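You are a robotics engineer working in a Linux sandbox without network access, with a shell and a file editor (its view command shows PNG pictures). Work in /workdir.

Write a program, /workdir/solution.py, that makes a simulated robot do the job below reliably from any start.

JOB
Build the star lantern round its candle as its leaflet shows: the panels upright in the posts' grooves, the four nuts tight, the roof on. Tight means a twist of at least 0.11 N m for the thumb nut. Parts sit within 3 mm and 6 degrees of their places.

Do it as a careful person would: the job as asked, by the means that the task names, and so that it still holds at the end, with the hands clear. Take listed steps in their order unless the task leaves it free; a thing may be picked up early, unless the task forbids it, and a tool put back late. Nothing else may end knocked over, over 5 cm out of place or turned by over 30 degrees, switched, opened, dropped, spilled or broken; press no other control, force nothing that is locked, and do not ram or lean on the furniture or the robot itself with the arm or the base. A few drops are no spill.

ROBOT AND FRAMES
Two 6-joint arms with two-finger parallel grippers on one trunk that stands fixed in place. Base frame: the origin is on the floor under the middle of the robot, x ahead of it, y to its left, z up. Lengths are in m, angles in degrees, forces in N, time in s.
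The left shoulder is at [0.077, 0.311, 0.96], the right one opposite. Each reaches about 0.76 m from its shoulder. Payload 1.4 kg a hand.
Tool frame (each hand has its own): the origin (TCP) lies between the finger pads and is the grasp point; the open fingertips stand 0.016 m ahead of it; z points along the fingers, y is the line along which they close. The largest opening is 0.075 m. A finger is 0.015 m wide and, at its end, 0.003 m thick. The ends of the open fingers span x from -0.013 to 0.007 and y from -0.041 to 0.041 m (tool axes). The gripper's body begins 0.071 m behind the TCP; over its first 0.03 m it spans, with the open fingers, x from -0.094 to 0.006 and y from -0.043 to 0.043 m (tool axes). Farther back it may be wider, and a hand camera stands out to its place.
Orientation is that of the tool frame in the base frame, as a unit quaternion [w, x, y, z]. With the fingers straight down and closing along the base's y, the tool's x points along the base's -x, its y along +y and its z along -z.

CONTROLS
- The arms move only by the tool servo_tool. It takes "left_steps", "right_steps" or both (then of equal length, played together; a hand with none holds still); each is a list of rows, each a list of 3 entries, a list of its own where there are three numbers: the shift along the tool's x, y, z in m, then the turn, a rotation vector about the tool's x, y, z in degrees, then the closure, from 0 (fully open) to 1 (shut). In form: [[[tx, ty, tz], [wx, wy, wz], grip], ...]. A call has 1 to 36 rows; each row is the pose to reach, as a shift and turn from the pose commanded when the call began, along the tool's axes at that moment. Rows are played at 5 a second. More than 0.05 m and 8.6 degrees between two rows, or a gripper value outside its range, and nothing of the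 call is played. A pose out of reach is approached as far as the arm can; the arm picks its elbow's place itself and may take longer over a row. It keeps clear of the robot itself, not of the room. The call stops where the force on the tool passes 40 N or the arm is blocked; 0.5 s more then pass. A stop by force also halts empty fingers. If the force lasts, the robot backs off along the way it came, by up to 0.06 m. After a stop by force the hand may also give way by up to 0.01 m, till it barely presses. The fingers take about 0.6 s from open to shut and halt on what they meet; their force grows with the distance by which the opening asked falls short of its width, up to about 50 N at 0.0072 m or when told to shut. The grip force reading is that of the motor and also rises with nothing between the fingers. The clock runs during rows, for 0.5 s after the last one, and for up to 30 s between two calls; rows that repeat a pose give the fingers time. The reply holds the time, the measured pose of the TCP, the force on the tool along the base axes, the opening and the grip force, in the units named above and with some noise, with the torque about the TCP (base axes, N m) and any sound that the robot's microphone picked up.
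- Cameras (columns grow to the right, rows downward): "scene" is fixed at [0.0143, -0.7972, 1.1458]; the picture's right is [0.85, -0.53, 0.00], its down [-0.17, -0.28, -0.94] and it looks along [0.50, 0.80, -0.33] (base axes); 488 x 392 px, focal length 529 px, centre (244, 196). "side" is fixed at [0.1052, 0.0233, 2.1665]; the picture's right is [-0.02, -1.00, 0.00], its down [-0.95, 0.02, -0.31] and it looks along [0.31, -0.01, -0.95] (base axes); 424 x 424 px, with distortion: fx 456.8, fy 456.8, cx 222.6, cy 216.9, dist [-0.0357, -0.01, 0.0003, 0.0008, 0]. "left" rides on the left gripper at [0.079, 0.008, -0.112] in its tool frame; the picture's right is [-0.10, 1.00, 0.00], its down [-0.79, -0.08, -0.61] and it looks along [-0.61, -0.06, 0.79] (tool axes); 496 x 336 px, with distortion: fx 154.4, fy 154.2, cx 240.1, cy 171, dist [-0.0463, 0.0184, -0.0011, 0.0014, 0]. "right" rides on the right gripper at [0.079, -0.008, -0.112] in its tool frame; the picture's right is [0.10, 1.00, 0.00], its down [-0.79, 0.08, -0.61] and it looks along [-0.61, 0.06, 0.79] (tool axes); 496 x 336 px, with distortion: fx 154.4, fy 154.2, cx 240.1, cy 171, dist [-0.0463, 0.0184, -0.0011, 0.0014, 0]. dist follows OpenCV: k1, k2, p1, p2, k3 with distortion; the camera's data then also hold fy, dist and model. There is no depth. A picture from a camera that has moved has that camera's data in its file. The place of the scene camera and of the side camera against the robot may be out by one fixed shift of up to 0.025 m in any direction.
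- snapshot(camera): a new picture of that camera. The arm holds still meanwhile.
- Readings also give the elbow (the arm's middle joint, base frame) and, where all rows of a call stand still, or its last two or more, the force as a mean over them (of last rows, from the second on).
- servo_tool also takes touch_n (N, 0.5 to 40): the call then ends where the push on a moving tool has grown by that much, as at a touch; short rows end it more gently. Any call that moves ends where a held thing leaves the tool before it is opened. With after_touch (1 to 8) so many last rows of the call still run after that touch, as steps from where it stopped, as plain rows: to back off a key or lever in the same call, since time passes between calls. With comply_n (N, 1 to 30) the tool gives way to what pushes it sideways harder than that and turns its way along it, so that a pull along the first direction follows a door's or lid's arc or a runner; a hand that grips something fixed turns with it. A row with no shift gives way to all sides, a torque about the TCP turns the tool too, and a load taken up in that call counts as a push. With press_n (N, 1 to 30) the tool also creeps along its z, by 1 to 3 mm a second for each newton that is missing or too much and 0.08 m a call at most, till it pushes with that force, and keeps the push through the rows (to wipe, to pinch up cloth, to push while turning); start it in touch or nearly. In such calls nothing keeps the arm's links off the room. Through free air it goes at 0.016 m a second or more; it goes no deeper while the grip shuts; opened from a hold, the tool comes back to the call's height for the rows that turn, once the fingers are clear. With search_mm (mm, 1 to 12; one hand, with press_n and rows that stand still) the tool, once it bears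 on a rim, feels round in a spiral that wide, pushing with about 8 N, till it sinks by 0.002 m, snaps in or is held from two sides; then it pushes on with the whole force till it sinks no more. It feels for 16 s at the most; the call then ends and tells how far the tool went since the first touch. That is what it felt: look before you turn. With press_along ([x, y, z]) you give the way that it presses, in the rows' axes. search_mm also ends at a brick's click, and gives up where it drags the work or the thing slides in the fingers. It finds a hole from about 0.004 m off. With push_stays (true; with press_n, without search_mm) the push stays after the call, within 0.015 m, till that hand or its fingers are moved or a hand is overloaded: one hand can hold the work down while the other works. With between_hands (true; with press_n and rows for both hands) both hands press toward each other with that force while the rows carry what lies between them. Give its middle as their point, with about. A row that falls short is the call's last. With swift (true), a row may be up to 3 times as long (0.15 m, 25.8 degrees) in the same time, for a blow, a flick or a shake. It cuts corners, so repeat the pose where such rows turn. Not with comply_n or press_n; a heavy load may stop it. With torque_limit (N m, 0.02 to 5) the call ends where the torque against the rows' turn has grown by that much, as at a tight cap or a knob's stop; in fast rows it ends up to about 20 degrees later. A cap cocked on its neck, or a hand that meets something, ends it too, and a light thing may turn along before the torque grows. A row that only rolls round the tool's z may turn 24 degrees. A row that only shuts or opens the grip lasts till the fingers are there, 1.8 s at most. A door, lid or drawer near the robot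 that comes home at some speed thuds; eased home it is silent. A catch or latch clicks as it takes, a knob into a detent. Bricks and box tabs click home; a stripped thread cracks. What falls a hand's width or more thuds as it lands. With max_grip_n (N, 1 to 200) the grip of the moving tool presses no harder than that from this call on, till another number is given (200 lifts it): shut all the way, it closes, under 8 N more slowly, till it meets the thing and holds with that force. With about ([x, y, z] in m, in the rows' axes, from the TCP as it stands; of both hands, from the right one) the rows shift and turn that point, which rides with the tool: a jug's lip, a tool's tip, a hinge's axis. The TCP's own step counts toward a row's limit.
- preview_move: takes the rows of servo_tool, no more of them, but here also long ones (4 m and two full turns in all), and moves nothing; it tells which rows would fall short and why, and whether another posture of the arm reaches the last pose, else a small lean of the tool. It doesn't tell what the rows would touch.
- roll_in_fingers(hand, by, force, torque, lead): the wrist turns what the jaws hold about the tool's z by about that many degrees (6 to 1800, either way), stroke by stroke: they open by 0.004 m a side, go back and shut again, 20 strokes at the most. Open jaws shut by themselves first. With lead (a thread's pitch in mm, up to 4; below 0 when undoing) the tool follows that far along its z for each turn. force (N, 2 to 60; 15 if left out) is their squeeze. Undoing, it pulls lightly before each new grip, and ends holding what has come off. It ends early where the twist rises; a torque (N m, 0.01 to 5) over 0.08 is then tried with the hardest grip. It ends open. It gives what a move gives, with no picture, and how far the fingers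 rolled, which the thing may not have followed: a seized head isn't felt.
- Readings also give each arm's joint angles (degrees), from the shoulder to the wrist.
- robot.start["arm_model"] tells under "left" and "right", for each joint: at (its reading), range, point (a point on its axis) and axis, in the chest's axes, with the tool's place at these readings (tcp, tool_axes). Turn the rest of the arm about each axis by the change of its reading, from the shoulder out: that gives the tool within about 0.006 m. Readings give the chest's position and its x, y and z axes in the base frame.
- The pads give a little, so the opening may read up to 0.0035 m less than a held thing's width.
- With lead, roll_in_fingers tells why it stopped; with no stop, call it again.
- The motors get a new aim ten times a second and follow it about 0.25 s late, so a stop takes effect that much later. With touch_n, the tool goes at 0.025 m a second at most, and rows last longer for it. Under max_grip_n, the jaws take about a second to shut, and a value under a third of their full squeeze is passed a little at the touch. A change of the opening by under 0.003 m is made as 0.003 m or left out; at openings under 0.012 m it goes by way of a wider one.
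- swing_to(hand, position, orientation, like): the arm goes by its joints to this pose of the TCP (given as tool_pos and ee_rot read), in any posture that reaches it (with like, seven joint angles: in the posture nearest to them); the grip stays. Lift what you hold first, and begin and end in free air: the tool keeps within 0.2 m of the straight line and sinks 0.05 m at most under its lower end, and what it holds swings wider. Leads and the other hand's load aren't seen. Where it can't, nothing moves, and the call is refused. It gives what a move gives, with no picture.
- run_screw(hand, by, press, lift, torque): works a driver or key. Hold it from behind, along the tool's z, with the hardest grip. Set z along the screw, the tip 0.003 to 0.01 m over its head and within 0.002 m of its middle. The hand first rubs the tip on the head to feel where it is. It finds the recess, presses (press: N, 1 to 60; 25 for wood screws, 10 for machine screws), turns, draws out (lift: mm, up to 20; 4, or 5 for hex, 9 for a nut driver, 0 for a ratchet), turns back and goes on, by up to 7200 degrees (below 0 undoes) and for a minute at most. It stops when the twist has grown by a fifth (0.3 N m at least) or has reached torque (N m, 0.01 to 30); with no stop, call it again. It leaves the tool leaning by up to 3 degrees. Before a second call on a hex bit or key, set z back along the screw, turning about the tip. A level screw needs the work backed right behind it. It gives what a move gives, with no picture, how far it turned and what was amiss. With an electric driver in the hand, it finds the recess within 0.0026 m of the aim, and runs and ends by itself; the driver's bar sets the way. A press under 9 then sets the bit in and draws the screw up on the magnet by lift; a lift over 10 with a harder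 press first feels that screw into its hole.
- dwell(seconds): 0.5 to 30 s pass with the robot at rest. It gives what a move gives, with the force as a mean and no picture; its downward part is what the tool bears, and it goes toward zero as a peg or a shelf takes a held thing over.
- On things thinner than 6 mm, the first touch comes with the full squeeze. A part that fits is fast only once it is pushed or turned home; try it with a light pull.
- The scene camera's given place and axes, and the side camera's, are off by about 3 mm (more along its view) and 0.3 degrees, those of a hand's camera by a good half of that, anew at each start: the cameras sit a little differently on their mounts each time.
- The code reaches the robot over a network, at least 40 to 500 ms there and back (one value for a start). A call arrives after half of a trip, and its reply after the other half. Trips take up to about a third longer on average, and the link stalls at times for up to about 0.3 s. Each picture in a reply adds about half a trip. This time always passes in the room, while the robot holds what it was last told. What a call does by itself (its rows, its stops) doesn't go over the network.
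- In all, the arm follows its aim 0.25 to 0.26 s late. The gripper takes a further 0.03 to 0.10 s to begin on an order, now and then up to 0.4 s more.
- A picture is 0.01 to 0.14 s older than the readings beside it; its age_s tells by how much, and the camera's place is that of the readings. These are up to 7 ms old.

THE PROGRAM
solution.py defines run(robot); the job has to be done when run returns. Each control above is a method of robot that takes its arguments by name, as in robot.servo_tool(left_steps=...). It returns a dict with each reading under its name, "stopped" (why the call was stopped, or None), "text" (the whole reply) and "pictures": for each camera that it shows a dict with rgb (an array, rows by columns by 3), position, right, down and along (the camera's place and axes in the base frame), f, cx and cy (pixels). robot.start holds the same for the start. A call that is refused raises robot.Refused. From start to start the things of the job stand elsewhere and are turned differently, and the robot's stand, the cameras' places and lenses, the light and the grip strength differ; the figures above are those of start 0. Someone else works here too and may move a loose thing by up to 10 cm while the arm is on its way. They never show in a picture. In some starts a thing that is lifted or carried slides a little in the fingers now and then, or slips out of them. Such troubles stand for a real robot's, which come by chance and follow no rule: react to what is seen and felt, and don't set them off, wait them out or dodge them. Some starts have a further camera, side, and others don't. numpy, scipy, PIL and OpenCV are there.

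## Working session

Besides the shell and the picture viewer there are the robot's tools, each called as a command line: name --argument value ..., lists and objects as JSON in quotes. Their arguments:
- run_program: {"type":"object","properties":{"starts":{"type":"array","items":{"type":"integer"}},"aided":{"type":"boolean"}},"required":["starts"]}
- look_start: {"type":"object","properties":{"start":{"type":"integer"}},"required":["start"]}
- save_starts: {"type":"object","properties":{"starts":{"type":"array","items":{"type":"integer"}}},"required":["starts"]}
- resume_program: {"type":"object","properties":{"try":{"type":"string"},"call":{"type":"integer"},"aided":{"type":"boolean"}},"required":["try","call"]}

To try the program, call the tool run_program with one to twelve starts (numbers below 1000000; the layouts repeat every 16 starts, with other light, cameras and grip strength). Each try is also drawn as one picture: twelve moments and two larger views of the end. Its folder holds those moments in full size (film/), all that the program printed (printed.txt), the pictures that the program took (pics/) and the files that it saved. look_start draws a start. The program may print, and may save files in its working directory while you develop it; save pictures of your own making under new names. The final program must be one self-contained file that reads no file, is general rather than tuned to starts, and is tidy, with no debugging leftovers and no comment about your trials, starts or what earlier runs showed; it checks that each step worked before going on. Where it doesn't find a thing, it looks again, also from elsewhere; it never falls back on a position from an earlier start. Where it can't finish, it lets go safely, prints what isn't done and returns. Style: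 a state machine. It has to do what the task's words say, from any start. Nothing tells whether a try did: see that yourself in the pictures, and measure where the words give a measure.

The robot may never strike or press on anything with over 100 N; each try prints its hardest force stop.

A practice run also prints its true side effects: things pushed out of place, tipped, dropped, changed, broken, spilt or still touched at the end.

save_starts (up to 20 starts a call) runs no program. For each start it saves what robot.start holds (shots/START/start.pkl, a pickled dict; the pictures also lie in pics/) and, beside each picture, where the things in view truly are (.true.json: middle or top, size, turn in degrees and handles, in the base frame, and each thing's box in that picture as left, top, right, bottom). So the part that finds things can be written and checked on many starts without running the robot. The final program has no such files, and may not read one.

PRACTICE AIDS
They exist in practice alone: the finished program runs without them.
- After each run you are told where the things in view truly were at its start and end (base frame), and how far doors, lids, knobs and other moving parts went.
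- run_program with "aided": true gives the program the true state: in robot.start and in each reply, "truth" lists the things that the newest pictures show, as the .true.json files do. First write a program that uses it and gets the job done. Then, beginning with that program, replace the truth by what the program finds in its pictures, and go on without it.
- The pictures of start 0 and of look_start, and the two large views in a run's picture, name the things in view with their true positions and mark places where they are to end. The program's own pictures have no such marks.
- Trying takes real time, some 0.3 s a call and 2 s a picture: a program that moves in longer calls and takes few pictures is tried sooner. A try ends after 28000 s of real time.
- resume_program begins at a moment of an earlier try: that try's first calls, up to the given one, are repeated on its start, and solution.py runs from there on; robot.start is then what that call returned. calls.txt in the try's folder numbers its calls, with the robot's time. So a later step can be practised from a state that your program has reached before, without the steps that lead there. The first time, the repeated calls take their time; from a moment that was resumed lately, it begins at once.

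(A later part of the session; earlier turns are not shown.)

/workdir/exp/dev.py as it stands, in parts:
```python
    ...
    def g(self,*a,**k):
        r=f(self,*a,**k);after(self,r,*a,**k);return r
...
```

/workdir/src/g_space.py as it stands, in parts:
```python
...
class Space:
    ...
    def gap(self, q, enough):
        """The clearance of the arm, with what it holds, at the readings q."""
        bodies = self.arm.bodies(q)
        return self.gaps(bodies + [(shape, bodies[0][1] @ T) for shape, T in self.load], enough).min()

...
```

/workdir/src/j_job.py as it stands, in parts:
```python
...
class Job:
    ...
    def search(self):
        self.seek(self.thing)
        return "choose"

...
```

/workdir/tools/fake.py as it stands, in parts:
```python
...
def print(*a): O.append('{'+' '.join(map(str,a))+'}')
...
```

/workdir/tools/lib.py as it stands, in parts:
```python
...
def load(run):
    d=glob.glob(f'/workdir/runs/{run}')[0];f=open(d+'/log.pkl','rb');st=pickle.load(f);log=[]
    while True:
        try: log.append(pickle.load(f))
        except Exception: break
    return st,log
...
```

```bash
cd /workdir && awk '/^#217 /,/^#356 /' runs/014_start32/out.txt | sed -E 's/ r=[0-9]+ cpu=[0-9]+//' | cut -c1-200 | head -150
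```

```text
#217 t=506 plan nut
#217 t=506 take nut left seat=2 at[368 257 758] tilt0 yaw3 tool 0/0 slant0 open29 stop0
   look#221 l grasp[1.5 2.2 -46.3 0.2 -0.3 0.2] m[0.52 0.81] T:nut[369 249 757] yaw-38.0 tilt0 z[0.749, 0.765]
   look#223 l grasp[-0.2 -0.0 -0.6 0.1 0.0 -0.1] m[0.35 0.80] T:nut[369 249 757] yaw-38.0 tilt0 z[0.749, 0.765]
   look#227 l goal[-3.4 85.3 -102.6 -0.2 -0.1 -66.7] in[-0.2 0.0 0.5 -0.0 -0.2 -0.0] gap16.9 m[0.44 0.77] T:nut[369 249 769] yaw-38.0 tilt0 z[0.761, 0.777]
#227 t=530 carry nut
#228 t=537 align nut
   look#229 l goal[0.3 0.2 14.0 -0.0 -0.4 0.1] in[0.0 0.1 0.7 -0.0 -0.3 -0.0] gap16.9 m[0.18 0.71] T:nut[371 164 886] yaw29.0 tilt0 z[0.878, 0.894]
   look#231 l goal[-0.1 -0.6 5.6 0.2 -0.0 -0.1] in[-0.0 0.1 0.7 -0.0 -0.5 -0.0] gap16.9 m[0.20 0.69] T:nut[371 163 877] yaw28.0 tilt0 z[0.869, 0.885]
   look#233 l goal[-0.6 -0.8 6.2 0.0 -0.1 -0.2] in[-0.1 0.1 0.7 -0.0 -0.7 0.0] gap16.9 m[0.18 0.70] T:nut[371 163 878] yaw28.0 tilt1 z[0.869, 0.886]
   look#235 l goal[-0.3 -1.2 6.6 -0.1 -0.1 -0.1] in[-0.2 0.1 0.7 -0.0 -0.7 0.0] gap16.9 m[0.20 0.70] T:nut[371 163 878] yaw28.0 tilt1 z[0.87, 0.886]
   look#237 l goal[0.4 -0.1 5.5 0.1 0.1 0.1] in[-0.2 0.1 0.7 -0.0 -0.8 0.0] gap16.9 m[0.18 0.70] T:nut[371 164 877] yaw29.0 tilt1 z[0.869, 0.885]
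#237 t=554 thread nut
   move#238 [1.0] [-0.4 0.5 -2.7] aim[-0.4 0.5 -0.2] F[-0 -0 -0]
   look#239 l goal[-0.6 -0.1 -2.7 0.2 -0.1 0.1] in[-0.2 0.1 0.7 -0.0 -0.9 0.0] gap16.8 m[0.13 0.65] T:nut[370 164 869] yaw30.0 tilt0 z[0.861, 0.877] base[413.3 131.1] 91.3
#243 t=570 screw nut
   look#245 l goal[-0.2 0.1 -3.0 -0.0 0.0 0.0] m[0.27 0.66] T:nut[370 164 868] yaw-166.0 tilt0 z[0.86, 0.876] base[412.5 131.5] 91.0
  own stroke 0 h=-2.98 range -114 120
     grip#246 stop=None M[-0.04 -0.01 -0.03] F[-1 1 -0] roll-110.1 lag[-1.2 1.3 -0.6 0.1 0.3 0.1] gap16.9 grip12.3
     turn#247 stop=None M[-0.02 -0.03 0.10] F[1 -1 -0] roll109.3 lag[-1.9 2.0 -0.5 0.9 0.3 0.6] gap16.4 grip10.1
   look#251 l goal[-0.1 0.0 -2.9 0.0 -0.0 -0.0] m[0.23 0.64] T:nut[369 167 868] yaw-28.0 tilt0 z[0.86, 0.876] base[411.0 134.0] 90.5
  own stroke 1 h=-2.87 range -114 120
     grip#253 stop=None M[0.06 0.06 -0.02] F[1 -1 -0] roll-110.1 lag[0.0 0.2 0.1 -0.1 -0.1 -0.0] gap16.9 grip8.8
     turn#254 stop=None M[-0.03 -0.13 0.03] F[-2 0 -0] roll109.9 lag[-0.8 2.5 -0.7 0.5 0.1 0.3] gap16.2 grip14.5
   look#258 l goal[-0.1 -0.0 -3.3 0.0 -0.1 -0.0] m[0.17 0.66] T:nut[368 169 867] yaw106.0 tilt0 z[0.859, 0.875] base[409.0 135.7] 90.1
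  own stroke 2 h=-3.27 range -114 120
     grip#260 stop=None M[-0.01 0.00 0.01] F[0 -0 1] roll-110.2 lag[0.1 -0.3 0.8 0.1 -0.1 0.0] gap16.9 grip11.1
     turn#261 stop=None M[0.07 0.06 0.04] F[1 -2 -0] roll109.9 lag[-0.9 1.1 0.0 0.4 0.3 0.1] gap16.4 grip9.7
   look#265 l goal[-0.2 -0.1 -4.1 0.0 -0.0 -0.0] m[0.22 0.68] T:nut[367 170 867] yaw-120.0 tilt0 z[0.859, 0.875] base[408.3 136.6] 90.2
  own stroke 3 h=-4.06 range -114 120
     grip#266 stop=None M[-0.03 0.03 -0.03] F[1 0 1] roll-110.1 lag[-0.6 0.5 -0.4 -0.0 0.3 0.1] gap16.9 grip11.5
     turn#267 stop=None M[0.08 -0.06 0.03] F[0 -0 0] roll109.7 lag[-1.1 1.5 -0.8 0.4 0.4 0.4] gap16.4 grip8.9
   look#271 l goal[-0.1 -0.0 -4.4 0.0 0.0 -0.0] m[0.20 0.64] T:nut[366 172 866] yaw16.0 tilt0 z[0.858, 0.874] base[407.3 138.0] 89.7
  own stroke 4 h=-4.35 range -114 120
     grip#273 stop=None M[0.04 0.01 -0.01] F[-1 0 -0] roll-110.1 lag[-0.1 -0.2 0.1 -0.0 -0.2 -0.0] gap16.9 grip12.3
     turn#274 stop=None M[0.05 0.03 0.05] F[2 -2 -0] roll109.6 lag[-2.0 2.0 -0.3 0.6 0.5 0.4] gap16.5 grip9.6
   look#278 l goal[-0.0 -0.0 -4.5 0.0 0.0 0.0] m[0.17 0.60] T:nut[364 174 866] yaw151.0 tilt0 z[0.858, 0.874] base[404.8 139.6] 89.5
  own stroke 5 h=-4.52 range -114 120
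     grip#280 stop=None M[-0.06 -0.03 -0.02] F[-1 -0 -0] roll-110.4 lag[-0.2 -0.3 1.1 0.1 -0.1 0.2] gap16.9 grip8.3
     turn#281 stop=None M[0.04 0.08 0.04] F[1 -2 2] roll109.8 lag[-1.0 0.7 0.7 0.3 0.2 0.1] gap16.2 grip13.0
   look#285 l goal[-0.0 -0.1 -5.2 0.0 0.1 0.0] m[0.20 0.63] T:nut[363 175 865] yaw-74.0 tilt0 z[0.857, 0.873] base[401.7 138.5] 86.4
  own stroke 6 h=-5.23 range -114 120
     grip#286 stop=None M[-0.01 0.07 0.04] F[2 -1 0] roll-109.6 lag[-0.3 1.1 0.2 -0.1 0.4 -0.1] gap16.9 grip9.7
     turn#287 stop=None M[-0.04 -0.08 0.05] F[-0 0 1] roll109.3 lag[-0.8 0.9 0.1 0.5 0.2 0.5] gap16.2 grip14.0
   look#291 l goal[-0.2 -0.0 -5.7 0.0 -0.1 -0.0] m[0.25 0.64] T:nut[363 176 865] yaw62.0 tilt0 z[0.857, 0.873] base[400.7 139.5] 85.6
  own stroke 7 h=-5.65 range -114 120
     grip#292 stop=None M[0.04 0.00 0.01] F[1 0 -0] roll-109.8 lag[-0.1 0.4 -0.2 0.0 0.2 -0.1] gap16.9 grip12.6
     turn#293 stop=None M[-0.03 -0.10 0.06] F[-1 -0 -0] roll109.9 lag[-0.6 2.0 -0.5 0.6 0.0 0.0] gap16.4 grip9.9
   look#297 l goal[-0.1 -0.1 -6.3 0.0 0.0 -0.0] m[0.24 0.64] T:nut[363 178 864] yaw-164.0 tilt0 z[0.856, 0.872] base[399.1 140.2] 83.6
  own stroke 8 h=-6.25 range -114 120
     grip#299 stop=None M[-0.06 -0.06 -0.01] F[-1 1 -0] roll-109.9 lag[-0.1 -0.4 0.3 0.0 0.1 -0.1] gap16.9 grip11.2
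     TEXT t: 773.6 | left_tool_pos: [0.3648, 0.183, 0.8762] | left_ee_rot: [-0.011, 0.92, 0.392, 0.003] | left_contact_force: [0.4, -0.1, 0.0] | left_moment: [0.02, 0.01, -0.01] | left_finger_gap: 0.0
     turn#300 stop=stopped in row 26 (left hand): the torque grew by the amount asked; the commanded pose is now the measured one M[0.02 0.01 -0.01] F[0 -0 0] roll104.8 lag[0.0 0.0 0.0 0.0 0.0 0.0] ga
   look#305 l goal[-0.2 -0.1 -6.9 0.0 -0.1 -0.0] m[0.24 0.61] T:nut[367 182 864] yaw24.0 tilt0 z[0.856, 0.872] base[400.8 142.0] 81.0
  own stroke 9 h=-6.87 range -114 120
     grip#307 stop=None M[-0.03 -0.02 -0.02] F[0 0 0] roll-110.0 lag[-0.4 -0.0 0.4 -0.1 -0.0 -0.0] gap16.4 grip8.9
     TEXT t: 789.1 | left_tool_pos: [0.37, 0.1828, 0.8746] | left_ee_rot: [-0.002, 0.711, -0.703, -0.01] | left_contact_force: [1.4, -1.0, 0.9] | left_moment: [0.07, -0.08, 0.0] | left_finger_gap: 0.0
     turn#308 stop=stopped in row 4 (left hand): the torque grew by the amount asked; the commanded pose is now the measured one M[0.07 -0.08 0.00] F[1 -1 1] roll-104.4 lag[0.0 0.0 0.0 0.0 0.0 0.0] ga
   look#313 l goal[-0.3 0.1 -6.6 -0.0 -0.1 -0.0] m[0.25 0.65] T:nut[367 182 864] yaw23.0 tilt0 z[0.856, 0.872] base[400.7 142.1] 80.9
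  own stroke 10 h=-6.58 range -114 120
   look#315 l goal[-0.1 -0.0 -6.6 -0.0 -0.0 -0.0] m[0.19 0.61] T:nut[367 182 864] yaw23.0 tilt0 z[0.856, 0.872] base[400.6 142.2] 81.0
     hard#316 stop=None M[-0.05 -0.07 -0.01] F[0 0 0] roll-110.1 lag[-0.1 0.1 -0.6 0.1 0.2 0.1] gap16.0 grip49.9
     fine0#317 stop=None M[0.02 -0.04 0.07] F[-2 -0 -0] roll-107.8 lag[0.4 0.4 -0.4 -0.0 -0.1 0.9] gap16.0 grip50.1
     fine1#318 stop=None M[-0.10 -0.06 0.08] F[-2 0 0] roll-104.7 lag[1.8 0.6 -0.0 0.4 -0.6 0.8] gap15.8 grip50.6
     fine2#319 stop=None M[-0.06 -0.10 0.11] F[-0 -1 -1] roll-102.0 lag[4.0 1.8 -0.2 0.6 -1.2 1.2] gap15.8 grip50.3
     fine3#320 stop=None M[-0.02 -0.08 0.08] F[-2 -0 0] roll-98.8 lag[5.2 2.0 0.3 0.8 -1.2 1.2] gap15.8 grip50.1
   look#321 l goal[-0.2 0.0 -6.7 -0.0 -0.1 -0.0] m[0.18 0.59] T:nut[373 185 865] yaw13.0 tilt2 z[0.856, 0.873] base[400.4 141.2] 74.1
     fine4#322 stop=None M[0.07 -0.03 0.12] F[-0 -0 -0] roll-95.6 lag[8.0 2.5 -0.3 0.7 -1.6 1.0] gap15.8 grip50.1
     fine5#323 stop=None M[0.02 -0.07 0.13] F[1 -1 -0] roll-92.9 lag[8.8 1.6 -0.1 0.5 -1.8 1.3] gap15.8 grip49.7
     fine6#324 stop=None M[0.03 -0.07 0.04] F[-0 1 0] roll-89.5 lag[7.5 1.6 -0.3 0.3 -1.8 0.9] gap15.8 grip50.0
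     fine7#325 stop=None M[-0.02 -0.12 0.16] F[-2 0 -0] roll-86.6 lag[7.7 0.9 -0.2 0.3 -2.0 1.0] gap15.8 grip49.3
   look#326 l goal[-0.2 0.1 -6.8 -0.1 -0.1 -0.0] m[0.19 0.61] T:nut[376 183 864] yaw2.0 tilt2 z[0.856, 0.873] base[392.3 135.7] 62.8
     fine8#327 stop=None M[0.02 -0.09 0.19] F[-3 1 0] roll-84.4 lag[6.7 1.3 -0.2 0.1 -2.1 1.6] gap15.8 grip50.4
     fine9#328 stop=None M[-0.04 -0.12 0.11] F[-2 0 1] roll-81.2 lag[9.8 1.2 0.0 0.2 -2.2 1.3] gap15.8 grip49.7
     fine10#329 stop=None M[-0.07 -0.10 0.12] F[0 1 0] roll-78.5 lag[10.7 1.3 -0.1 0.3 -2.3 1.6] gap15.8 grip50.0
     fine11#330 stop=None M[-0.02 -0.11 0.19] F[-1 1 0] roll-75.3 lag[9.3 1.8 -0.0 0.2 -2.2 1.4] gap15.8 grip50.0
   look#331 l goal[-0.2 0.2 -6.9 -0.1 -0.1 -0.0] m[0.18 0.55] T:nut[378 184 864] yaw-9.0 tilt3 z[0.856, 0.873] base[386.1 134.8] 54.2
     fine12#332 stop=None M[0.09 -0.11 0.07] F[-1 1 0] roll-72.2 lag[9.0 1.9 -0.4 0.1 -2.2 1.1] gap15.7 grip50.2
     fine13#333 stop=None M[-0.09 -0.10 0.12] F[-1 1 0] roll-70.2 lag[10.3 2.0 -0.3 0.2 -2.5 2.0] gap15.7 grip49.5
     fine14#334 stop=None M[-0.03 -0.17 0.17] F[-2 1 0] roll-67.4 lag[12.2 1.4 -0.4 0.0 -2.6 2.0] gap15.7 grip49.6
     fine15#335 stop=None M[-0.03 -0.17 0.19] F[-0 1 -0] roll-64.3 lag[13.1 1.4 -0.1 -0.0 -2.9 1.8] gap15.7 grip50.6
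   look#336 l goal[-0.2 0.2 -7.0 -0.1 -0.1 -0.0] m[0.15 0.54] T:nut[382 184 864] yaw-20.0 tilt4 z[0.855, 0.873] base[381.6 133.3] 45.5
     fine16#337 stop=None M[-0.05 -0.18 0.16] F[0 2 0] roll-61.8 lag[13.6 1.7 -0.3 -0.2 -3.0 2.2] gap15.7 grip49.7
     fine17#338 stop=None M[-0.03 -0.17 0.21] F[1 1 -0] roll-59.1 lag[15.1 1.9 -0.0 -0.2 -3.3 2.3] gap15.7 grip49.9
     fine18#339 stop=None M[-0.02 -0.17 0.20] F[-1 1 1] roll-56.0 lag[15.3 1.8 0.0 -0.3 -3.5 2.1] gap15.7 grip49.9
     fine19#340 stop=None M[-0.05 -0.16 0.18] F[1 1 0] roll-53.4 lag[15.9 1.2 0.2 -0.5 -3.5 2.2] gap15.7 grip50.1
   look#341 l goal[-0.2 0.3 -7.1 -0.2 -0.1 -0.0] m[0.14 0.59] T:nut[385 184 865] yaw-31.0 tilt5 z[0.856, 0.874] base[376.6 133.8] 37.2
     fine20#342 stop=None M[-0.13 -0.22 0.21] F[-1 1 -0] roll-50.8 lag[16.2 0.5 0.3 -0.5 -3.5 2.2] gap15.7 grip49.9
     fine21#343 stop=None M[-0.05 -0.14 0.23] F[2 2 0] roll-48.3 lag[17.0 0.0 0.5 -0.6 -3.8 2.4] gap15.7 grip49.9
   look#347 l goal[-0.1 0.0 -6.9 -0.0 -0.0 -0.0] m[0.24 0.62] T:nut[390 183 864] yaw-36.0 tilt3 z[0.856, 0.873] base[379.1 133.1] 35.8
#348 t=849 release nut
   look#352 lr goal[2.5 0.1 -7.4 0.2 1.1 -0.1] m[0.38 0.69] T:nut[395 182 864] yaw-36.0 tilt0 z[0.856, 0.872]
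#352 t=852 check nut
#352 t=852 choose nut
#352 t=852 inspect nut
   look#354 r m[0.20 0.78] T:nut?
   look#356 r m[0.39 0.81] T:nut?
#356 t=860 plan nut
```

```bash
cd /workdir && f() { awk "/^#$2 /,/^#$3 /" runs/014_start$1/out.txt | sed -E 's/ r=[0-9]+ cpu=[0-9]+//; s/TEXT t: ([0-9.]+) \|.*chest axes[^|]*\|/TEXT \1/; s/the commanded pose is now the measured one/=meas/; s/ m\[[^]]*\]//; s/goal\[([^ ]* [^ ]* [^ ]*) [^]]*\]/g[\1]/' | cut -c1-190; }; f 32 356 400 | grep -vE "^   move|take|align" | head -40; python - <<'EOF'
import pickle
f=open('/workdir/runs/014_start32/log.pkl','rb');pickle.load(f);n=0
while True:
    try: e=pickle.load(f)
    except Exception: break
    n+=1
    if e[0]=='roll_in_fingers':
        r=e[2];print(n,r['t'],r['stopped'],{k:v for k,v in r.items() if not k.startswith(('left','right','chest','text','truth','pict'))})
        print([l for l in r['text'].split('\n') if not l.startswith(('left_','right_','chest'))])
EOF
```

```text
#356 t=860 plan nut
   look#360 l grasp[0.0 1.4 -46.7 -0.0 -0.3 -0.7] T:nut?
   look#362 l grasp[0.9 -1.4 -1.8 0.2 -0.2 0.0] T:nut?
   look#364 l grasp[1.7 -0.7 1.4 0.1 0.1 0.7] T:nut?
   look#366 l grasp[-0.0 -2.4 -1.2 0.4 -0.1 0.1] T:nut?
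   look#370 l g[-20.9 -156.8 -114.2] in[-1.0 0.0 -0.4 -0.0 -0.2 0.0] gap16.2 T:nut?
#370 t=893 carry nut
   look#374 lr g[-1.4 -2.5 14.4] in[-0.7 0.1 -0.6 -0.2 -1.2 0.0] gap16.2 T:nut?
   look#377 lr g[0.2 -1.1 7.5] in[-0.8 0.1 -0.5 -0.1 -0.8 0.0] gap16.2 T:nut?
   look#380 lr g[-1.0 -1.6 6.5] in[-0.8 0.2 -0.5 -0.1 -0.7 0.0] gap16.2 T:nut?
   look#383 lr g[-0.2 -0.9 5.9] in[-0.8 0.2 -0.5 -0.1 -0.7 0.0] gap16.2 T:nut?
   look#386 lr g[-1.6 -0.7 5.8] in[-0.8 0.2 -0.6 -0.1 -0.7 0.0] gap16.2 T:nut?
   look#389 lr g[-1.5 -1.1 6.5] in[-0.8 0.2 -0.6 -0.1 -0.6 0.0] gap16.2 T:nut?
   look#392 lr g[-1.0 0.2 5.9] in[-0.8 0.3 -0.6 -0.1 -0.5 0.0] gap16.2 T:nut?
#392 t=929 thread nut
   look#395 lr g[0.4 -0.0 -2.2] in[-0.8 0.3 -0.6 -0.1 -0.6 -0.0] gap16.2 T:nut? base[377.4 142.1] 37.7
#400 t=950 screw nut
405 995.5 the arm has no room for the strokes {'stopped': 'the arm has no room for the strokes', 't': 995.5, 'fingers rolled': 133.0, 'strokes': 5}
['t: 995.5', 'fingers rolled: 133.0', 'strokes: 5', 'stopped: the arm has no room for the strokes']
412 1087.6 None {'stopped': None, 't': 1087.6, 'fingers rolled': 133.0, 'strokes': 5}
['t: 1087.6', 'fingers rolled: 133.0', 'strokes: 5']
419 1130.4 the arm has no room for the strokes {'stopped': 'the arm has no room for the strokes', 't': 1130.4, 'fingers rolled': 133.0, 'strokes': 5}
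['t: 1130.4', 'fingers rolled: 133.0', 'strokes: 5', 'stopped: the arm has no room for the strokes']
```

```bash
cd /workdir && cat > tools/nl.py <<'EOF'
# nl.py run... : compact nut lab summary
import sys,re,pickle
for run in sys.argv[1:]:
    d=f'/workdir/runs/{run}';f=open(d+'/log.pkl','rb');pickle.load(f);n=0;R={}
    while True:
        try: e=pickle.load(f)
        except Exception: break
        n+=1
        if e[0]=='roll_in_fingers': r=e[2];R[n]=f"t{r['t']:.0f} rolled {r['fingers rolled']:.0f}/{r['strokes']} {r['stopped']} "+str([l for l in r['text'].split('\n') if not l.startswith(('left_','right_','chest','t:','fingers','strokes','stopped'))])
    print('==',run);st=None;o=[];look=''
    for l in open(d+'/out.txt'):
        if l[0]=='#':
            st=l.split()[4]
            if st in('thread','screw','release') and 'nut' in l: o.append('\n'+st+l.split()[0]+':')
        elif 'look#' in l and st in('thread','screw'):
            m=re.search(r'T:nut\[(\S+) (\S+) (\S+)\] yaw(\S+) tilt(\d+)',l);b=re.search(r'base\[(\S+) (\S+)\] (\S+)',l);g=re.search(r'goal\[(\S+) (\S+) (\S+)',l)
            o.append(f"<{g[3] if g else ''}"+(f" T{m[3]}/{float(m[4]):.0f}"+(f"/t{m[5]}" if m[5]!='0' else '') if m else '')+(f" b{float(b[3]):.0f}" if b else '')+'>')
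        elif re.match(r'\s+(turn|lim|dwell|fine|rif)\S*#',l):
            m=re.match(r'\s+(\S+)#(\d+) stop=(.*) M\[\S+ \S+ (\S+)\].*roll(\S+)',l);k=int(m[2]);row=re.search(r'row (\d+)',m[3])
            o.append(f'[{R[k]}]' if m[1]=='rif' else m[4] if m[1].startswith('fine') else '' if m[1]=='turn' and not row else f"{m[1]}{'!r'+row[1] if row else ''}:{m[4]}@{float(m[5]):.0f}")
    print(*[x for x in o if x])
EOF
python tools/nl.py 014_start44 014_start40 014_start34 014_start39 014_start43 014_start45 014_start47 | cut -c1-1500
```

```text
== 014_start44

thread#90: <-2.4 b90> 
thread#110: <-3.2 b90> 
thread#126: <-3.3 b90> 
release#136: 
thread#169: <0.9 T873/152/t1 b90> 
screw#175: <-3.2 T868/-66 b90> <-3.2 T868/69 b89> <-3.5 T867/-157 b87> <-3.8 T867/-24 b86> <-4.0 T866/107 b84> <-4.7 T866/-123 b83> <-5.1 T865/5 b81> <-6.0 T865/134 b81> <-6.7 T864/-93 b79> turn!r20:-0.07@67 <-7.2 T864/83 b78> turn!r5:-0.12@-101 <-7.2 T864/79 b74> <-7.1 T864/79 b74> 0.05 -0.01 0.06 0.14 <-7.1 T865/77/t1 b72> 0.16 0.12 0.11 0.16 <-7.2 T865/67/t2 b65> 0.13 0.13 0.20 0.19 <-7.3 T866/56/t3 b56> 0.18 0.13 0.12 0.04 <-7.3 T866/43/t1 b60> 0.11 0.11 0.33 0.38 <-7.4 T866/33/t2 b59> 0.34 0.39 <-7.9 T864/30 b60> 
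release#282:
== 014_start40

release#54: 
thread#102: <-1.5 T869/178 b90> 
screw#108: <-2.3 T868/-31 b89> [t321 rolled 133/5 the arm has no room for the strokes []] <-2.6 T868/-164 b90> [t380 rolled 133/5 the arm has no room for the strokes []] <-3.0 T868/65 b90> 
release#123: 
thread#164: <-1.1 b90> 
screw#170: <-3.5 b88> <-3.7 b84> turn!r20:-0.10@64 <-3.8 b83> <-4.4 b79> <-4.9 b79> <-5.2 b81> <-4.9 b81> <-4.7 b83> <-4.8 b85> <-4.9 b84> turn!r7:-0.04@-75 <-5.0 b84> <-5.1 b84> 0.07 0.14 0.14 0.18 <-5.2 b80> 0.18 0.29 0.34 0.35 <-5.1 b76> 0.33 0.29 0.24 0.15 <-5.1 b76> 0.09 0.03 0.12 0.15 <-5.3 b76> 0.35 0.38 0.53 0.52 <-5.5 b74> 0.53 0.43 <-5.1 b74> 
release#274:
== 014_start34

thread#107: <-2.8 T869/-96 b90> 
screw#113: <-2.9 T868/54 b88> <-3.3 T868/-170 b85> <-3.6 T867/-35 b80> <-4.2 T867/100 b74> <-4.7 T866/-125 b67> <-4.9 T866/10 b68> <-5.4 T865/145 b65> <-5.8 T865/-79 b64> <-6.5 T864/55 b63> turn!r22:-0.05@85 <-6.6 T864/-132 b63> <-7.1 T864/-132 b61> turn!r4:-0.08@-95 <-6.9 T864/-134 b46> <-6.8 T864/-134 b46> 0.07 0.02 0.06 0.11 <-6.9 T864/-135 b45> 0.06 0.12 0.12 0.04 <-6.9 T864/-147 b34> 0.10 0.13 0.11 0.07 <-6.9 T864/-159 b22> 0.03 0.05 0.09 0.02 <-6.8 T864/-171 b15> 0.11 0.05 0.10 0.14 <-6.7 T864/178 b8> 0.20 0.16 <-6.5 T864/173 b7> 
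release#225:
== 014_start39

release#74: 
release#95: 
thread#303: <-2.4 T869/101 b88> 
screw#309: <-2.4 T868/-81 b88> [t822 rolled 133/5 the arm has no room for the strokes []] <-1.6 T868/156 b88> [t901 rolled 132/4 None []] <-1.5 T868/26 b88> [t951 rolled 133/5 the arm has no room for the strokes []] <-2.0 T867/-105 b88> 
release#329: 
release#349: 
release#371: 
thread#403: <-1.5 b88> 
screw#409: <-1.5 b89> <-1.8 b89> <-2.3 b90> <-3.3 b90> <-3.8 b90> <-4.4 b89> <-4.8 b89> <-5.0 b89> <-5.1 b89> <-5.3 b89> <-5.3 b89> <-5.7 b89> <-5.7 b89> <-5.8 b88> <-6.0 b88> <-5.8 b88> <-6.3 b88> <-6.1 b88> <-6.9 b88> turn!r8:-0.10@83 <-6.9 b88> turn!r3:-0.07@33 <-6.6 b88> <-6.9 b88> lim0.12!r4:-0.06@37 dwell:-0.01@37 <-6.7 b88> <-6.7 b84> lim0.18!r10:-0.07@47 dwell:-0.03@47 <-6.6 b84> <-6.6 b80> <-6.3 b75> 
release#565:
== 014_start43

release#53: 
thread#236: <0.7 b-31> 
screw#242: <-2.8 b-32> <-2.8 b-32> <-3.0 b-33> <-3.5 b-34> <-4.1 b-35> <-4.5 b-36> <-5.4 b-37> <-6.0 b-38> <-6.6 b-38> turn!r18:-0.08@44 <-7.0 b-40> turn!r6:-0.04@-88 <-7.1 b-40> <-7.1 b-40> lim0.12!r8:-0.04@-88 dwell:0.00@-88 <-6.8 b-40> <-7.1 b-40> lim0.18:0.16@-21 dwell:0.14@-21 <-7.3 b-40> <-7.0 b-40> <-7.1 b-40> 
release#337: 
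thread#428: <-3.2 T868/37/t1 b-40> 
screw#435: <-4.3 b-40> [t1189 rolled 0/0 the jaws are shut, and hold nothing []] <-4.3 b-44> [t1205 rolled 0/0 the jaws are shut, and hold nothing []] <-4.3 b-39> 
release#452:
== 014_start45

release#53: 
release#79: 
thread#248: <-1.0 T870/85/t1 b1> 
screw#254: <-3.1 T868/-139 b-0> [t634 rolled 133/5 the arm has no room for the strokes []] <-2.9 T868/98 b-0> [t671 rolled 133/5 the arm has no room for the strokes []] <-3.2 T868/-35 b0> 
release#268: 
thread#293: <-1.7 T869/158 b0> 
screw#299: <-2.4 T868/-55 b1> <-2.7 T868/80 b1> <-3.1 T867/-144 b1> <-3.6 T867/-10 b2> <-4.3 T866/123 b1> <-4.7 T866/-107 b1> <-5.5 T865/20 b1> <-6.1 T865/149 b1> <-6.7 T864/-76 b1> turn!r16:-0.05@20 <-7.1 T864/160 b0> turn!r4:-0.04@-99 <-7.3 T864/160 b0> <-7.2 T864/160 b0> 0.10 0.15 0.16 0.18 <-7.3 T864/148/t2 b-8> 0.18 0.15 0.11 0.17 <-7.4 T864/136/t1 b-18> 0.22 0.15 0.17 0.20 <-7.4 T864/124/t1 b-20> 0.14 0.15 0.17 0.13 <-7.3 T864/110/t1 b-20> 0.20 0.15 0.16 0.12 <-7.4 T864/98/t1 b-22> 0.21 0.22 <-9.0 T864/92 b-23> 
release#401:
== 014_start47

release#310: 
thread#339: <-1.7 b-88> 
screw#345: <-2.6 b-89> <-3.0 b-90> <-3.4 b-91> <-3.7 b-92> <-4.6 b-93> <-4.8 b-95> <-5.3 b-96> <-5.9 b-97> <-6.4 b-98> turn!r19:-0.04@55 <-6.9 b-98> turn!r8:-0.03@-75 <-7.1 b-99> <-7.2 b-99> 0.08 0.10 0.15 0.08 <-7.1 b-108> 0.09 0.17 0.19 0.15 <-7.1 b-120> 0.19 0.17 0.16 0.19 <-7.1 b-131> 0.20 0.20 0.17 0.23 <-7.1 b-140> 0.23 0.22 0.24 0.23 <-7.1 b-148> 0.25 0.22 <-6.6 b-150> 
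release#451: 
release#472: 
thread#499: <1.6 T873/125/t1 b-150> 
screw#505: <-4.2 T864/-90 b-152> <-4.2 T864/-91 b-154> <-4.1 T864/-91 b-156> <-4.1 T864/-91 b-157> <-4.0 T864/-93 b-159> <-3.9 T864/-95 b-161> <-3.3 T862/-97/t2 b-163> <-2.7 T862/-100/t2 b-165> <-2.7 T862/-102/t2 b-167> <-2.3 T861/-103/t2 b-169> <-1.9 T861/-103/t2 b-169> lim0.12:0.11@-25 dwell:0.06@-25 <-1.8 T863/-106/t1 b-169> <-1.6 T861/-105/t2 b-171> lim0.18:0.12@-25 dwell:0.10@-25 <-1.4 T863/-107/t1 b-172> <-1.3 T861/-107/t2 b-173> <-1.2 T861/-107/t2 b-173> 
release#596:
```

```bash
cd /workdir
cat > tools/seg.sh <<'EOF'
#!/bin/sh
# seg.sh run from to : compact log segment
awk -v a=$2 -v b=$3 '{ if (match($0,/#[0-9]+/)) n=substr($0,RSTART+1,RLENGTH-1)+0; if (n>=a && n<=b) print }' /workdir/runs/$1/out.txt | sed -E 's/ r=[0-9]+ cpu=[0-9]+//; s/-0\.0\b/0/g; s/\b0\.0\b/0/g; s/ z\[[^]]*\]//; s/\.0 tilt/ t/; s/T:[a-z]+/T/; s/^ +//; s/look#/L/; s/move#/M/; s/ gap[0-9.]+//' | cut -c1-${4:-170}
EOF
chmod +x tools/seg.sh; tools/seg.sh 014_start41 145 330
```

```text
L145 l m[0.27 0.38] T[589 153 791] yaw-91 t0
#145 t=353 plan post
#145 t=353 take post left seat=2 at[584 167 793] tilt0 yaw-90 tool 24/24 slant0 open32 stop0
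L148 l grasp[-1.1 2.5 -48.2 0.4 0.2 0.8] m[0.47 0.74] T[589 153 791] yaw-91 t0
L150 l grasp[1.0 0.8 1.3 0 0.1 -0.3] m[0.42 0.77] T[589 153 791] yaw-91 t0
L154 l goal[135.0 0.9 -2.5 -0.9 -0.8 91.8] in[-1.9 -0.2 0.8 0 -1.6 0] m[0.43 0.74] T[589 153 803] yaw-90 t0
#154 t=375 carry post
#155 t=383 align post
L158 lr goal[0.7 3.2 110.6 0.6 -0.5 0.2] in[-1.7 0 0 -0.1 -1.1 0] m[0.31 0.82] T[455 158 917] yaw179 t1
L161 lr goal[0.4 2.0 105.7 0 -0.1 0.1] in[-1.6 0 -0.2 0 -1.1 0.1] m[0.30 0.82] T[455 157 911] yaw179 t1
L164 lr goal[0.3 1.6 105.5 0 0.1 0.2] in[-1.6 0 -0.3 0 -1.1 0.1] m[0.29 0.82] T[455 156 911] yaw179 t1
L167 lr goal[-0.5 2.5 104.5 0 0.2 0.3] in[-1.5 0 -0.3 0 -1.2 0.1] m[0.27 0.82] T[454 157 910] yaw179 t1
L170 lr goal[0.1 1.2 104.2 0 0.3 0.2] in[-1.5 0 -0.4 0 -1.2 0.1] m[0.28 0.81] T[455 156 910] yaw179 t1
L173 lr goal[1.0 2.2 105.3 0 0 0.2] in[-1.5 0 -0.4 0 -1.2 0.1] m[0.27 0.81] T[456 157 911] yaw179 t1
L176 lr goal[0.4 1.1 106.7 -0.1 0.1 0.2] in[-1.5 0 -0.4 0 -1.2 0.1] m[0.26 0.82] T[455 156 912] yaw179 t1
#176 t=414 insert post
M177 [1.0] [0.1 0 100.8] aim[-0.2 0.3 3.1] F[-4 0 0]
M178 [] [0.1 -0.2 105.4] aim[-0.2 0.1 1.5] F[-2 1 -1]
M179 [1.5] [3.0 -0.3 101.4] aim[1.4 0.2 5.3] F[0 -0 2]
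L181 lr goal[3.8 0.8 102.0 -0.4 -1.2 0.5] in[-1.5 -0.1 -0.4 0 -1.2 0.1] m[0.31 0.79] T[457 156 908] yaw179 t1
M182 [] [0.8 0.4 106.2] aim[0 0.8 1.2] F[-6 1 -3]
M183 [2.2] [2.9 -0.8 101.8] aim[1.8 -0.3 5.8] F[-2 0 0]
L185 lr goal[3.3 0.3 102.0 -0.4 -0.8 0.4] in[-1.5 -0.1 -0.4 0 -1.2 0.1] m[0.30 0.80] T[457 155 908] yaw179 t1
setback in insert: the post does not go in
#185 t=436 recover post
L187 l goal[4.5 1.5 108.6 -0.1 -0.9 0.1] in[-1.4 0 -0.4 0 -0.9 0.1] m[0.43 0.79] T[458 156 914] yaw179 t1
#187 t=438 carry post
#189 t=445 align post
L192 lr goal[1.3 1.0 109.2 0.1 -0.3 0.1] in[-1.8 0 0.2 0 -0.8 0.2] m[0.36 0.81] T[455 156 915] yaw179 t0
L195 lr goal[0.4 0.5 107.6 0 -0.1 0.1] in[-1.9 0 0.4 0 -0.7 0.1] m[0.38 0.81] T[454 156 914] yaw179 t0
#195 t=454 insert post
M196 [1.0] [0.5 0.1 100.6] aim[0 0.4 2.0] F[1 -0 2]
M197 [] [-0.5 0.3 103.1] aim[-0.7 0.4 -0.5] F[-2 0 -1]
M198 [1.5] [-0.3 -1.0 95.0] aim[-0.7 -0.5 -1.0] F[-0 -0 -1]
M199 [0.6] [-0.1 0 66.2] aim[-0.3 0.3 -0.1] F[-2 0 -2]
M200 [0.6] [0.2 -0.1 36.5] aim[-0.1 0.3 -0.2] F[-6 2 -1]
M201 [0.6] [0.6 -0.2 10.1] aim[0 0.2 3.1] F[0 1 1]
M202 [] [-0.5 -0.1 11.3] aim[-0.6 0.2 -1.9] F[-0 1 -1]
M203 [1.2] [0.1 -0.2 1.2] aim[0 0.2 0] F[-2 0 0]
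L205 lr goal[0.7 0.6 1.3 0.4 -0.1 0.3] in[-1.5 0 0.4 0 -0.1 0.1] m[0.34 0.82] T[454 156 807] yaw179 t0
#205 t=483 release post
L210 lr goal[0.5 0.6 -0.5 0.6 -0.2 0.8] m[0.41 0.84] T[454 156 805] yaw179 t0
#210 t=488 check post
#210 t=488 choose post
#210 t=488 inspect post
L213 l m[0.25 0.31] T[588 93 791] yaw179 t0
L215 l m[0.39 0.82] T[588 93 791] yaw179 t0
#215 t=506 plan post
#215 t=506 take post left seat=1 at[586 99 793] tilt0 yaw179 tool 30/30 slant0 open32 stop0
L218 l grasp[3.3 1.2 -42.0 -0.2 0.7 -0.6] m[0.41 0.73] T[588 93 791] yaw179 t0
L220 l grasp[0 0.6 1.1 0.1 -0.1 0.4] m[0.41 0.72] T[588 93 791] yaw179 t0
L224 l goal[137.8 23.4 -1.4 -0.9 -0.8 90.0] in[-1.4 -0.3 0.1 0.1 -1.0 0] m[0.43 0.72] T[588 93 805] yaw178 t0
#224 t=524 carry post
#225 t=532 align post
L228 lr goal[0.2 2.1 111.9 0.3 -0.1 0.5] in[-1.6 -0.1 0 0 -0.8 -0.2] m[0.29 0.49] T[451 73 918] yaw88 t1
L231 lr goal[0.5 2.1 104.0 0.1 0.3 0.4] in[-1.7 -0.1 0.1 -0.1 -0.9 -0.3] m[0.29 0.48] T[452 74 909] yaw88 t1
L234 lr goal[0.9 2.2 106.0 -0.1 0.1 0.4] in[-1.7 -0.1 0.2 -0.1 -1.0 -0.4] m[0.28 0.47] T[452 74 912] yaw88 t1
L237 lr goal[1.2 1.1 106.8 -0.1 0 0.4] in[-1.7 -0.1 0.1 -0.1 -1.0 -0.5] m[0.41 0.80] T[452 73 913] yaw88 t0
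L240 lr goal[0.6 2.6 103.1 0 0.1 0.4] in[-1.8 -0.1 0.1 -0.1 -1.1 -0.5] m[0.43 0.81] T[452 74 909] yaw88 t1
L243 lr goal[0.9 2.7 103.5 0 0 0.3] in[-1.8 -0.1 0.1 -0.1 -1.2 -0.6] m[0.44 0.80] T[452 74 909] yaw88 t1
L246 lr goal[0.8 1.3 107.2 -0.1 0 0.3] in[-1.8 -0.1 0.2 -0.2 -1.2 -0.6] m[0.31 0.49] T[452 73 913] yaw88 t1
#246 t=563 insert post
M247 [1.0] [1.3 0 101.3] aim[0.6 0.4 3.1] F[-5 2 0]
M248 [] [0.3 1.6 105.6] aim[-0.2 1.6 1.3] F[-3 1 -1]
M249 [1.5] [1.1 0.2 101.4] aim[0.5 0.5 5.4] F[-3 2 -0]
L251 lr goal[2.2 1.7 101.8 -0.3 -0.4 0.9] in[-1.8 -0.1 0.2 -0.2 -1.2 -0.6] m[0.28 0.49] T[453 74 908] yaw88 t1
M252 [] [0.5 1.2 105.5] aim[0.4 1.2 0.7] F[-3 2 -2]
M253 [2.2] [1.9 -1.1 101.5] aim[0.8 -0.6 5.4] F[-8 3 -1]
L255 lr goal[3.2 0.2 101.9 -0.6 -0.9 0.7] in[-1.8 0 0.2 -0.2 -1.2 -0.6] m[0.28 0.48] T[453 72 908] yaw88 t1
setback in insert: the post does not go in
#255 t=585 recover post
L257 l goal[3.1 1.2 109.0 -0.1 -0.9 0.5] in[-1.9 0 0.6 -0.3 -0.9 -0.6] m[0.19 0.15] T[454 73 915] yaw88 t1
#257 t=588 carry post
#258 t=590 align post
L261 lr goal[0.4 1.7 110.6 -0.2 -0.2 0.2] in[-1.7 0 0.1 -0.3 -1.0 -0.7] m[0.28 0.48] T[451 73 916] yaw87 t0
L264 lr goal[1.1 1.4 106.2 -0.1 0 0.2] in[-1.8 0 0.2 -0.3 -1.0 -0.7] m[0.25 0.46] T[452 73 912] yaw87 t1
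L267 lr goal[1.0 2.1 107.3 -0.1 0 0.3] in[-1.9 0.1 0.2 -0.4 -1.0 -1.0] m[0.40 0.80] T[452 74 913] yaw87 t1
L270 lr goal[1.1 1.2 106.7 -0.1 0 0.2] in[-1.9 0.1 0.3 -0.4 -1.0 -1.0] m[0.26 0.49] T[452 73 912] yaw87 t1
L273 lr goal[1.0 2.1 106.0 -0.1 -0.1 0.1] in[-1.9 0.1 0.3 -0.4 -1.0 -1.1] m[0.27 0.48] T[452 74 912] yaw87 t1
L276 lr goal[0 0.8 103.9 0 0.2 0.1] in[-1.9 0.1 0.2 -0.4 -1.1 -1.1] m[0.28 0.49] T[451 73 910] yaw87 t1
L279 lr goal[0.6 3.0 103.8 0.1 0 0.2] in[-2.0 0.1 0.2 -0.4 -1.1 -1.1] m[0.29 0.48] T[452 75 909] yaw87 t1
setback in align: the post does not come to rest over its seat
#279 t=620 recover post
L281 l goal[1.0 3.3 107.1 0.1 -0.1 0.1] in[-2.2 0.1 0.6 -0.5 -1.1 -1.1] m[0.17 0.15] T[452 75 913] yaw87 t1
#281 t=622 carry post
#282 t=624 align post
L285 lr goal[1.0 3.7 107.4 -0.1 -0.1 0.1] in[-1.9 0.1 0 -0.5 -1.4 -1.1] m[0.41 0.79] T[452 75 913] yaw87 t1
L288 lr goal[0.9 1.0 105.9 -0.1 0.1 0.2] in[-1.9 0.1 0.1 -0.5 -1.4 -1.2] m[0.27 0.49] T[452 73 911] yaw87 t1
L291 lr goal[0.6 1.7 104.4 0 0.1 0.1] in[-2.0 0 0.1 -0.5 -1.4 -1.2] m[0.30 0.49] T[452 73 910] yaw87 t1
L294 lr goal[0.6 2.0 105.9 0 0 0.2] in[-2.0 0 0.1 -0.5 -1.4 -1.2] m[0.28 0.48] T[452 74 911] yaw87 t1
L297 lr goal[1.0 0.5 108.0 -0.1 -0.2 0.3] in[-2.0 0 0.2 -0.5 -1.4 -1.2] m[0.27 0.49] T[452 72 914] yaw87 t1
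L300 lr goal[0.9 1.4 106.3 -0.1 -0.1 0.3] in[-2.0 0 0.2 -0.5 -1.4 -1.2] m[0.27 0.48] T[452 73 912] yaw87 t1
L303 lr goal[1.4 1.1 107.0 -0.2 -0.2 0.2] in[-2.0 0 0.2 -0.5 -1.4 -1.2] m[0.25 0.48] T[452 73 913] yaw87 t1
#303 t=653 insert post
M304 [1.0] [2.2 -0.8 102.0] aim[1.1 -0.2 3.9] F[-3 1 -1]
M305 [] [0.4 0 105.6] aim[0.2 0.2 0.6] F[-2 1 -2]
M306 [1.5] [2.1 0.1 101.5] aim[1.3 0.6 5.5] F[-4 2 -1]
L308 lr goal[2.4 0.1 102.0 -0.5 -0.6 0.5] in[-2.0 0 0.2 -0.5 -1.4 -1.2] m[0.27 0.48] T[453 72 908] yaw87 t1
M309 [] [0.8 0.6 107.3] aim[0.3 1.1 2.4] F[-3 2 -2]
M310 [2.2] [2.6 -0.5 101.5] aim[1.5 0.4 5.5] F[1 0 2]
L312 lr goal[3.5 0.3 102.0 -0.8 -0.8 0.9] in[-2.0 0 0.2 -0.5 -1.4 -1.2] m[0.28 0.49] T[454 73 908] yaw88 t1
setback in insert: the post does not go in
#312 t=675 recover post
L314 l goal[3.9 0.2 107.1 0 -1.0 0.7] in[-1.9 0.1 1.1 -0.6 -0.7 -1.2] m[0.39 0.75] T[454 73 913] yaw87 t1
#314 t=677 carry post
#315 t=684 put post
L316 l goal[-3.1 -2.3 17.5 0 0.7 -0.9] in[-2.0 0.1 1.6 -0.6 -0.4 -1.2] m[0.37 0.70] T[583 90 811] yaw176 t1
#317 t=689 release post
L322 lr goal[0.4 1.2 -0.1 0.1 -0.3 -0.8] m[0.50 0.75] T[587 93 791] yaw177 t0
#322 t=693 choose post
#322 t=693 inspect post
L325 l m[0.25 0.30] T[587 93 791] yaw177 t0
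L328 l m[0.34 0.81] T[587 93 791] yaw177 t0
#328 t=714 plan post
#328 t=714 take post left seat=1 at[588 87 793] tilt0 yaw178 tool 30/30 slant0 open32 stop0
```

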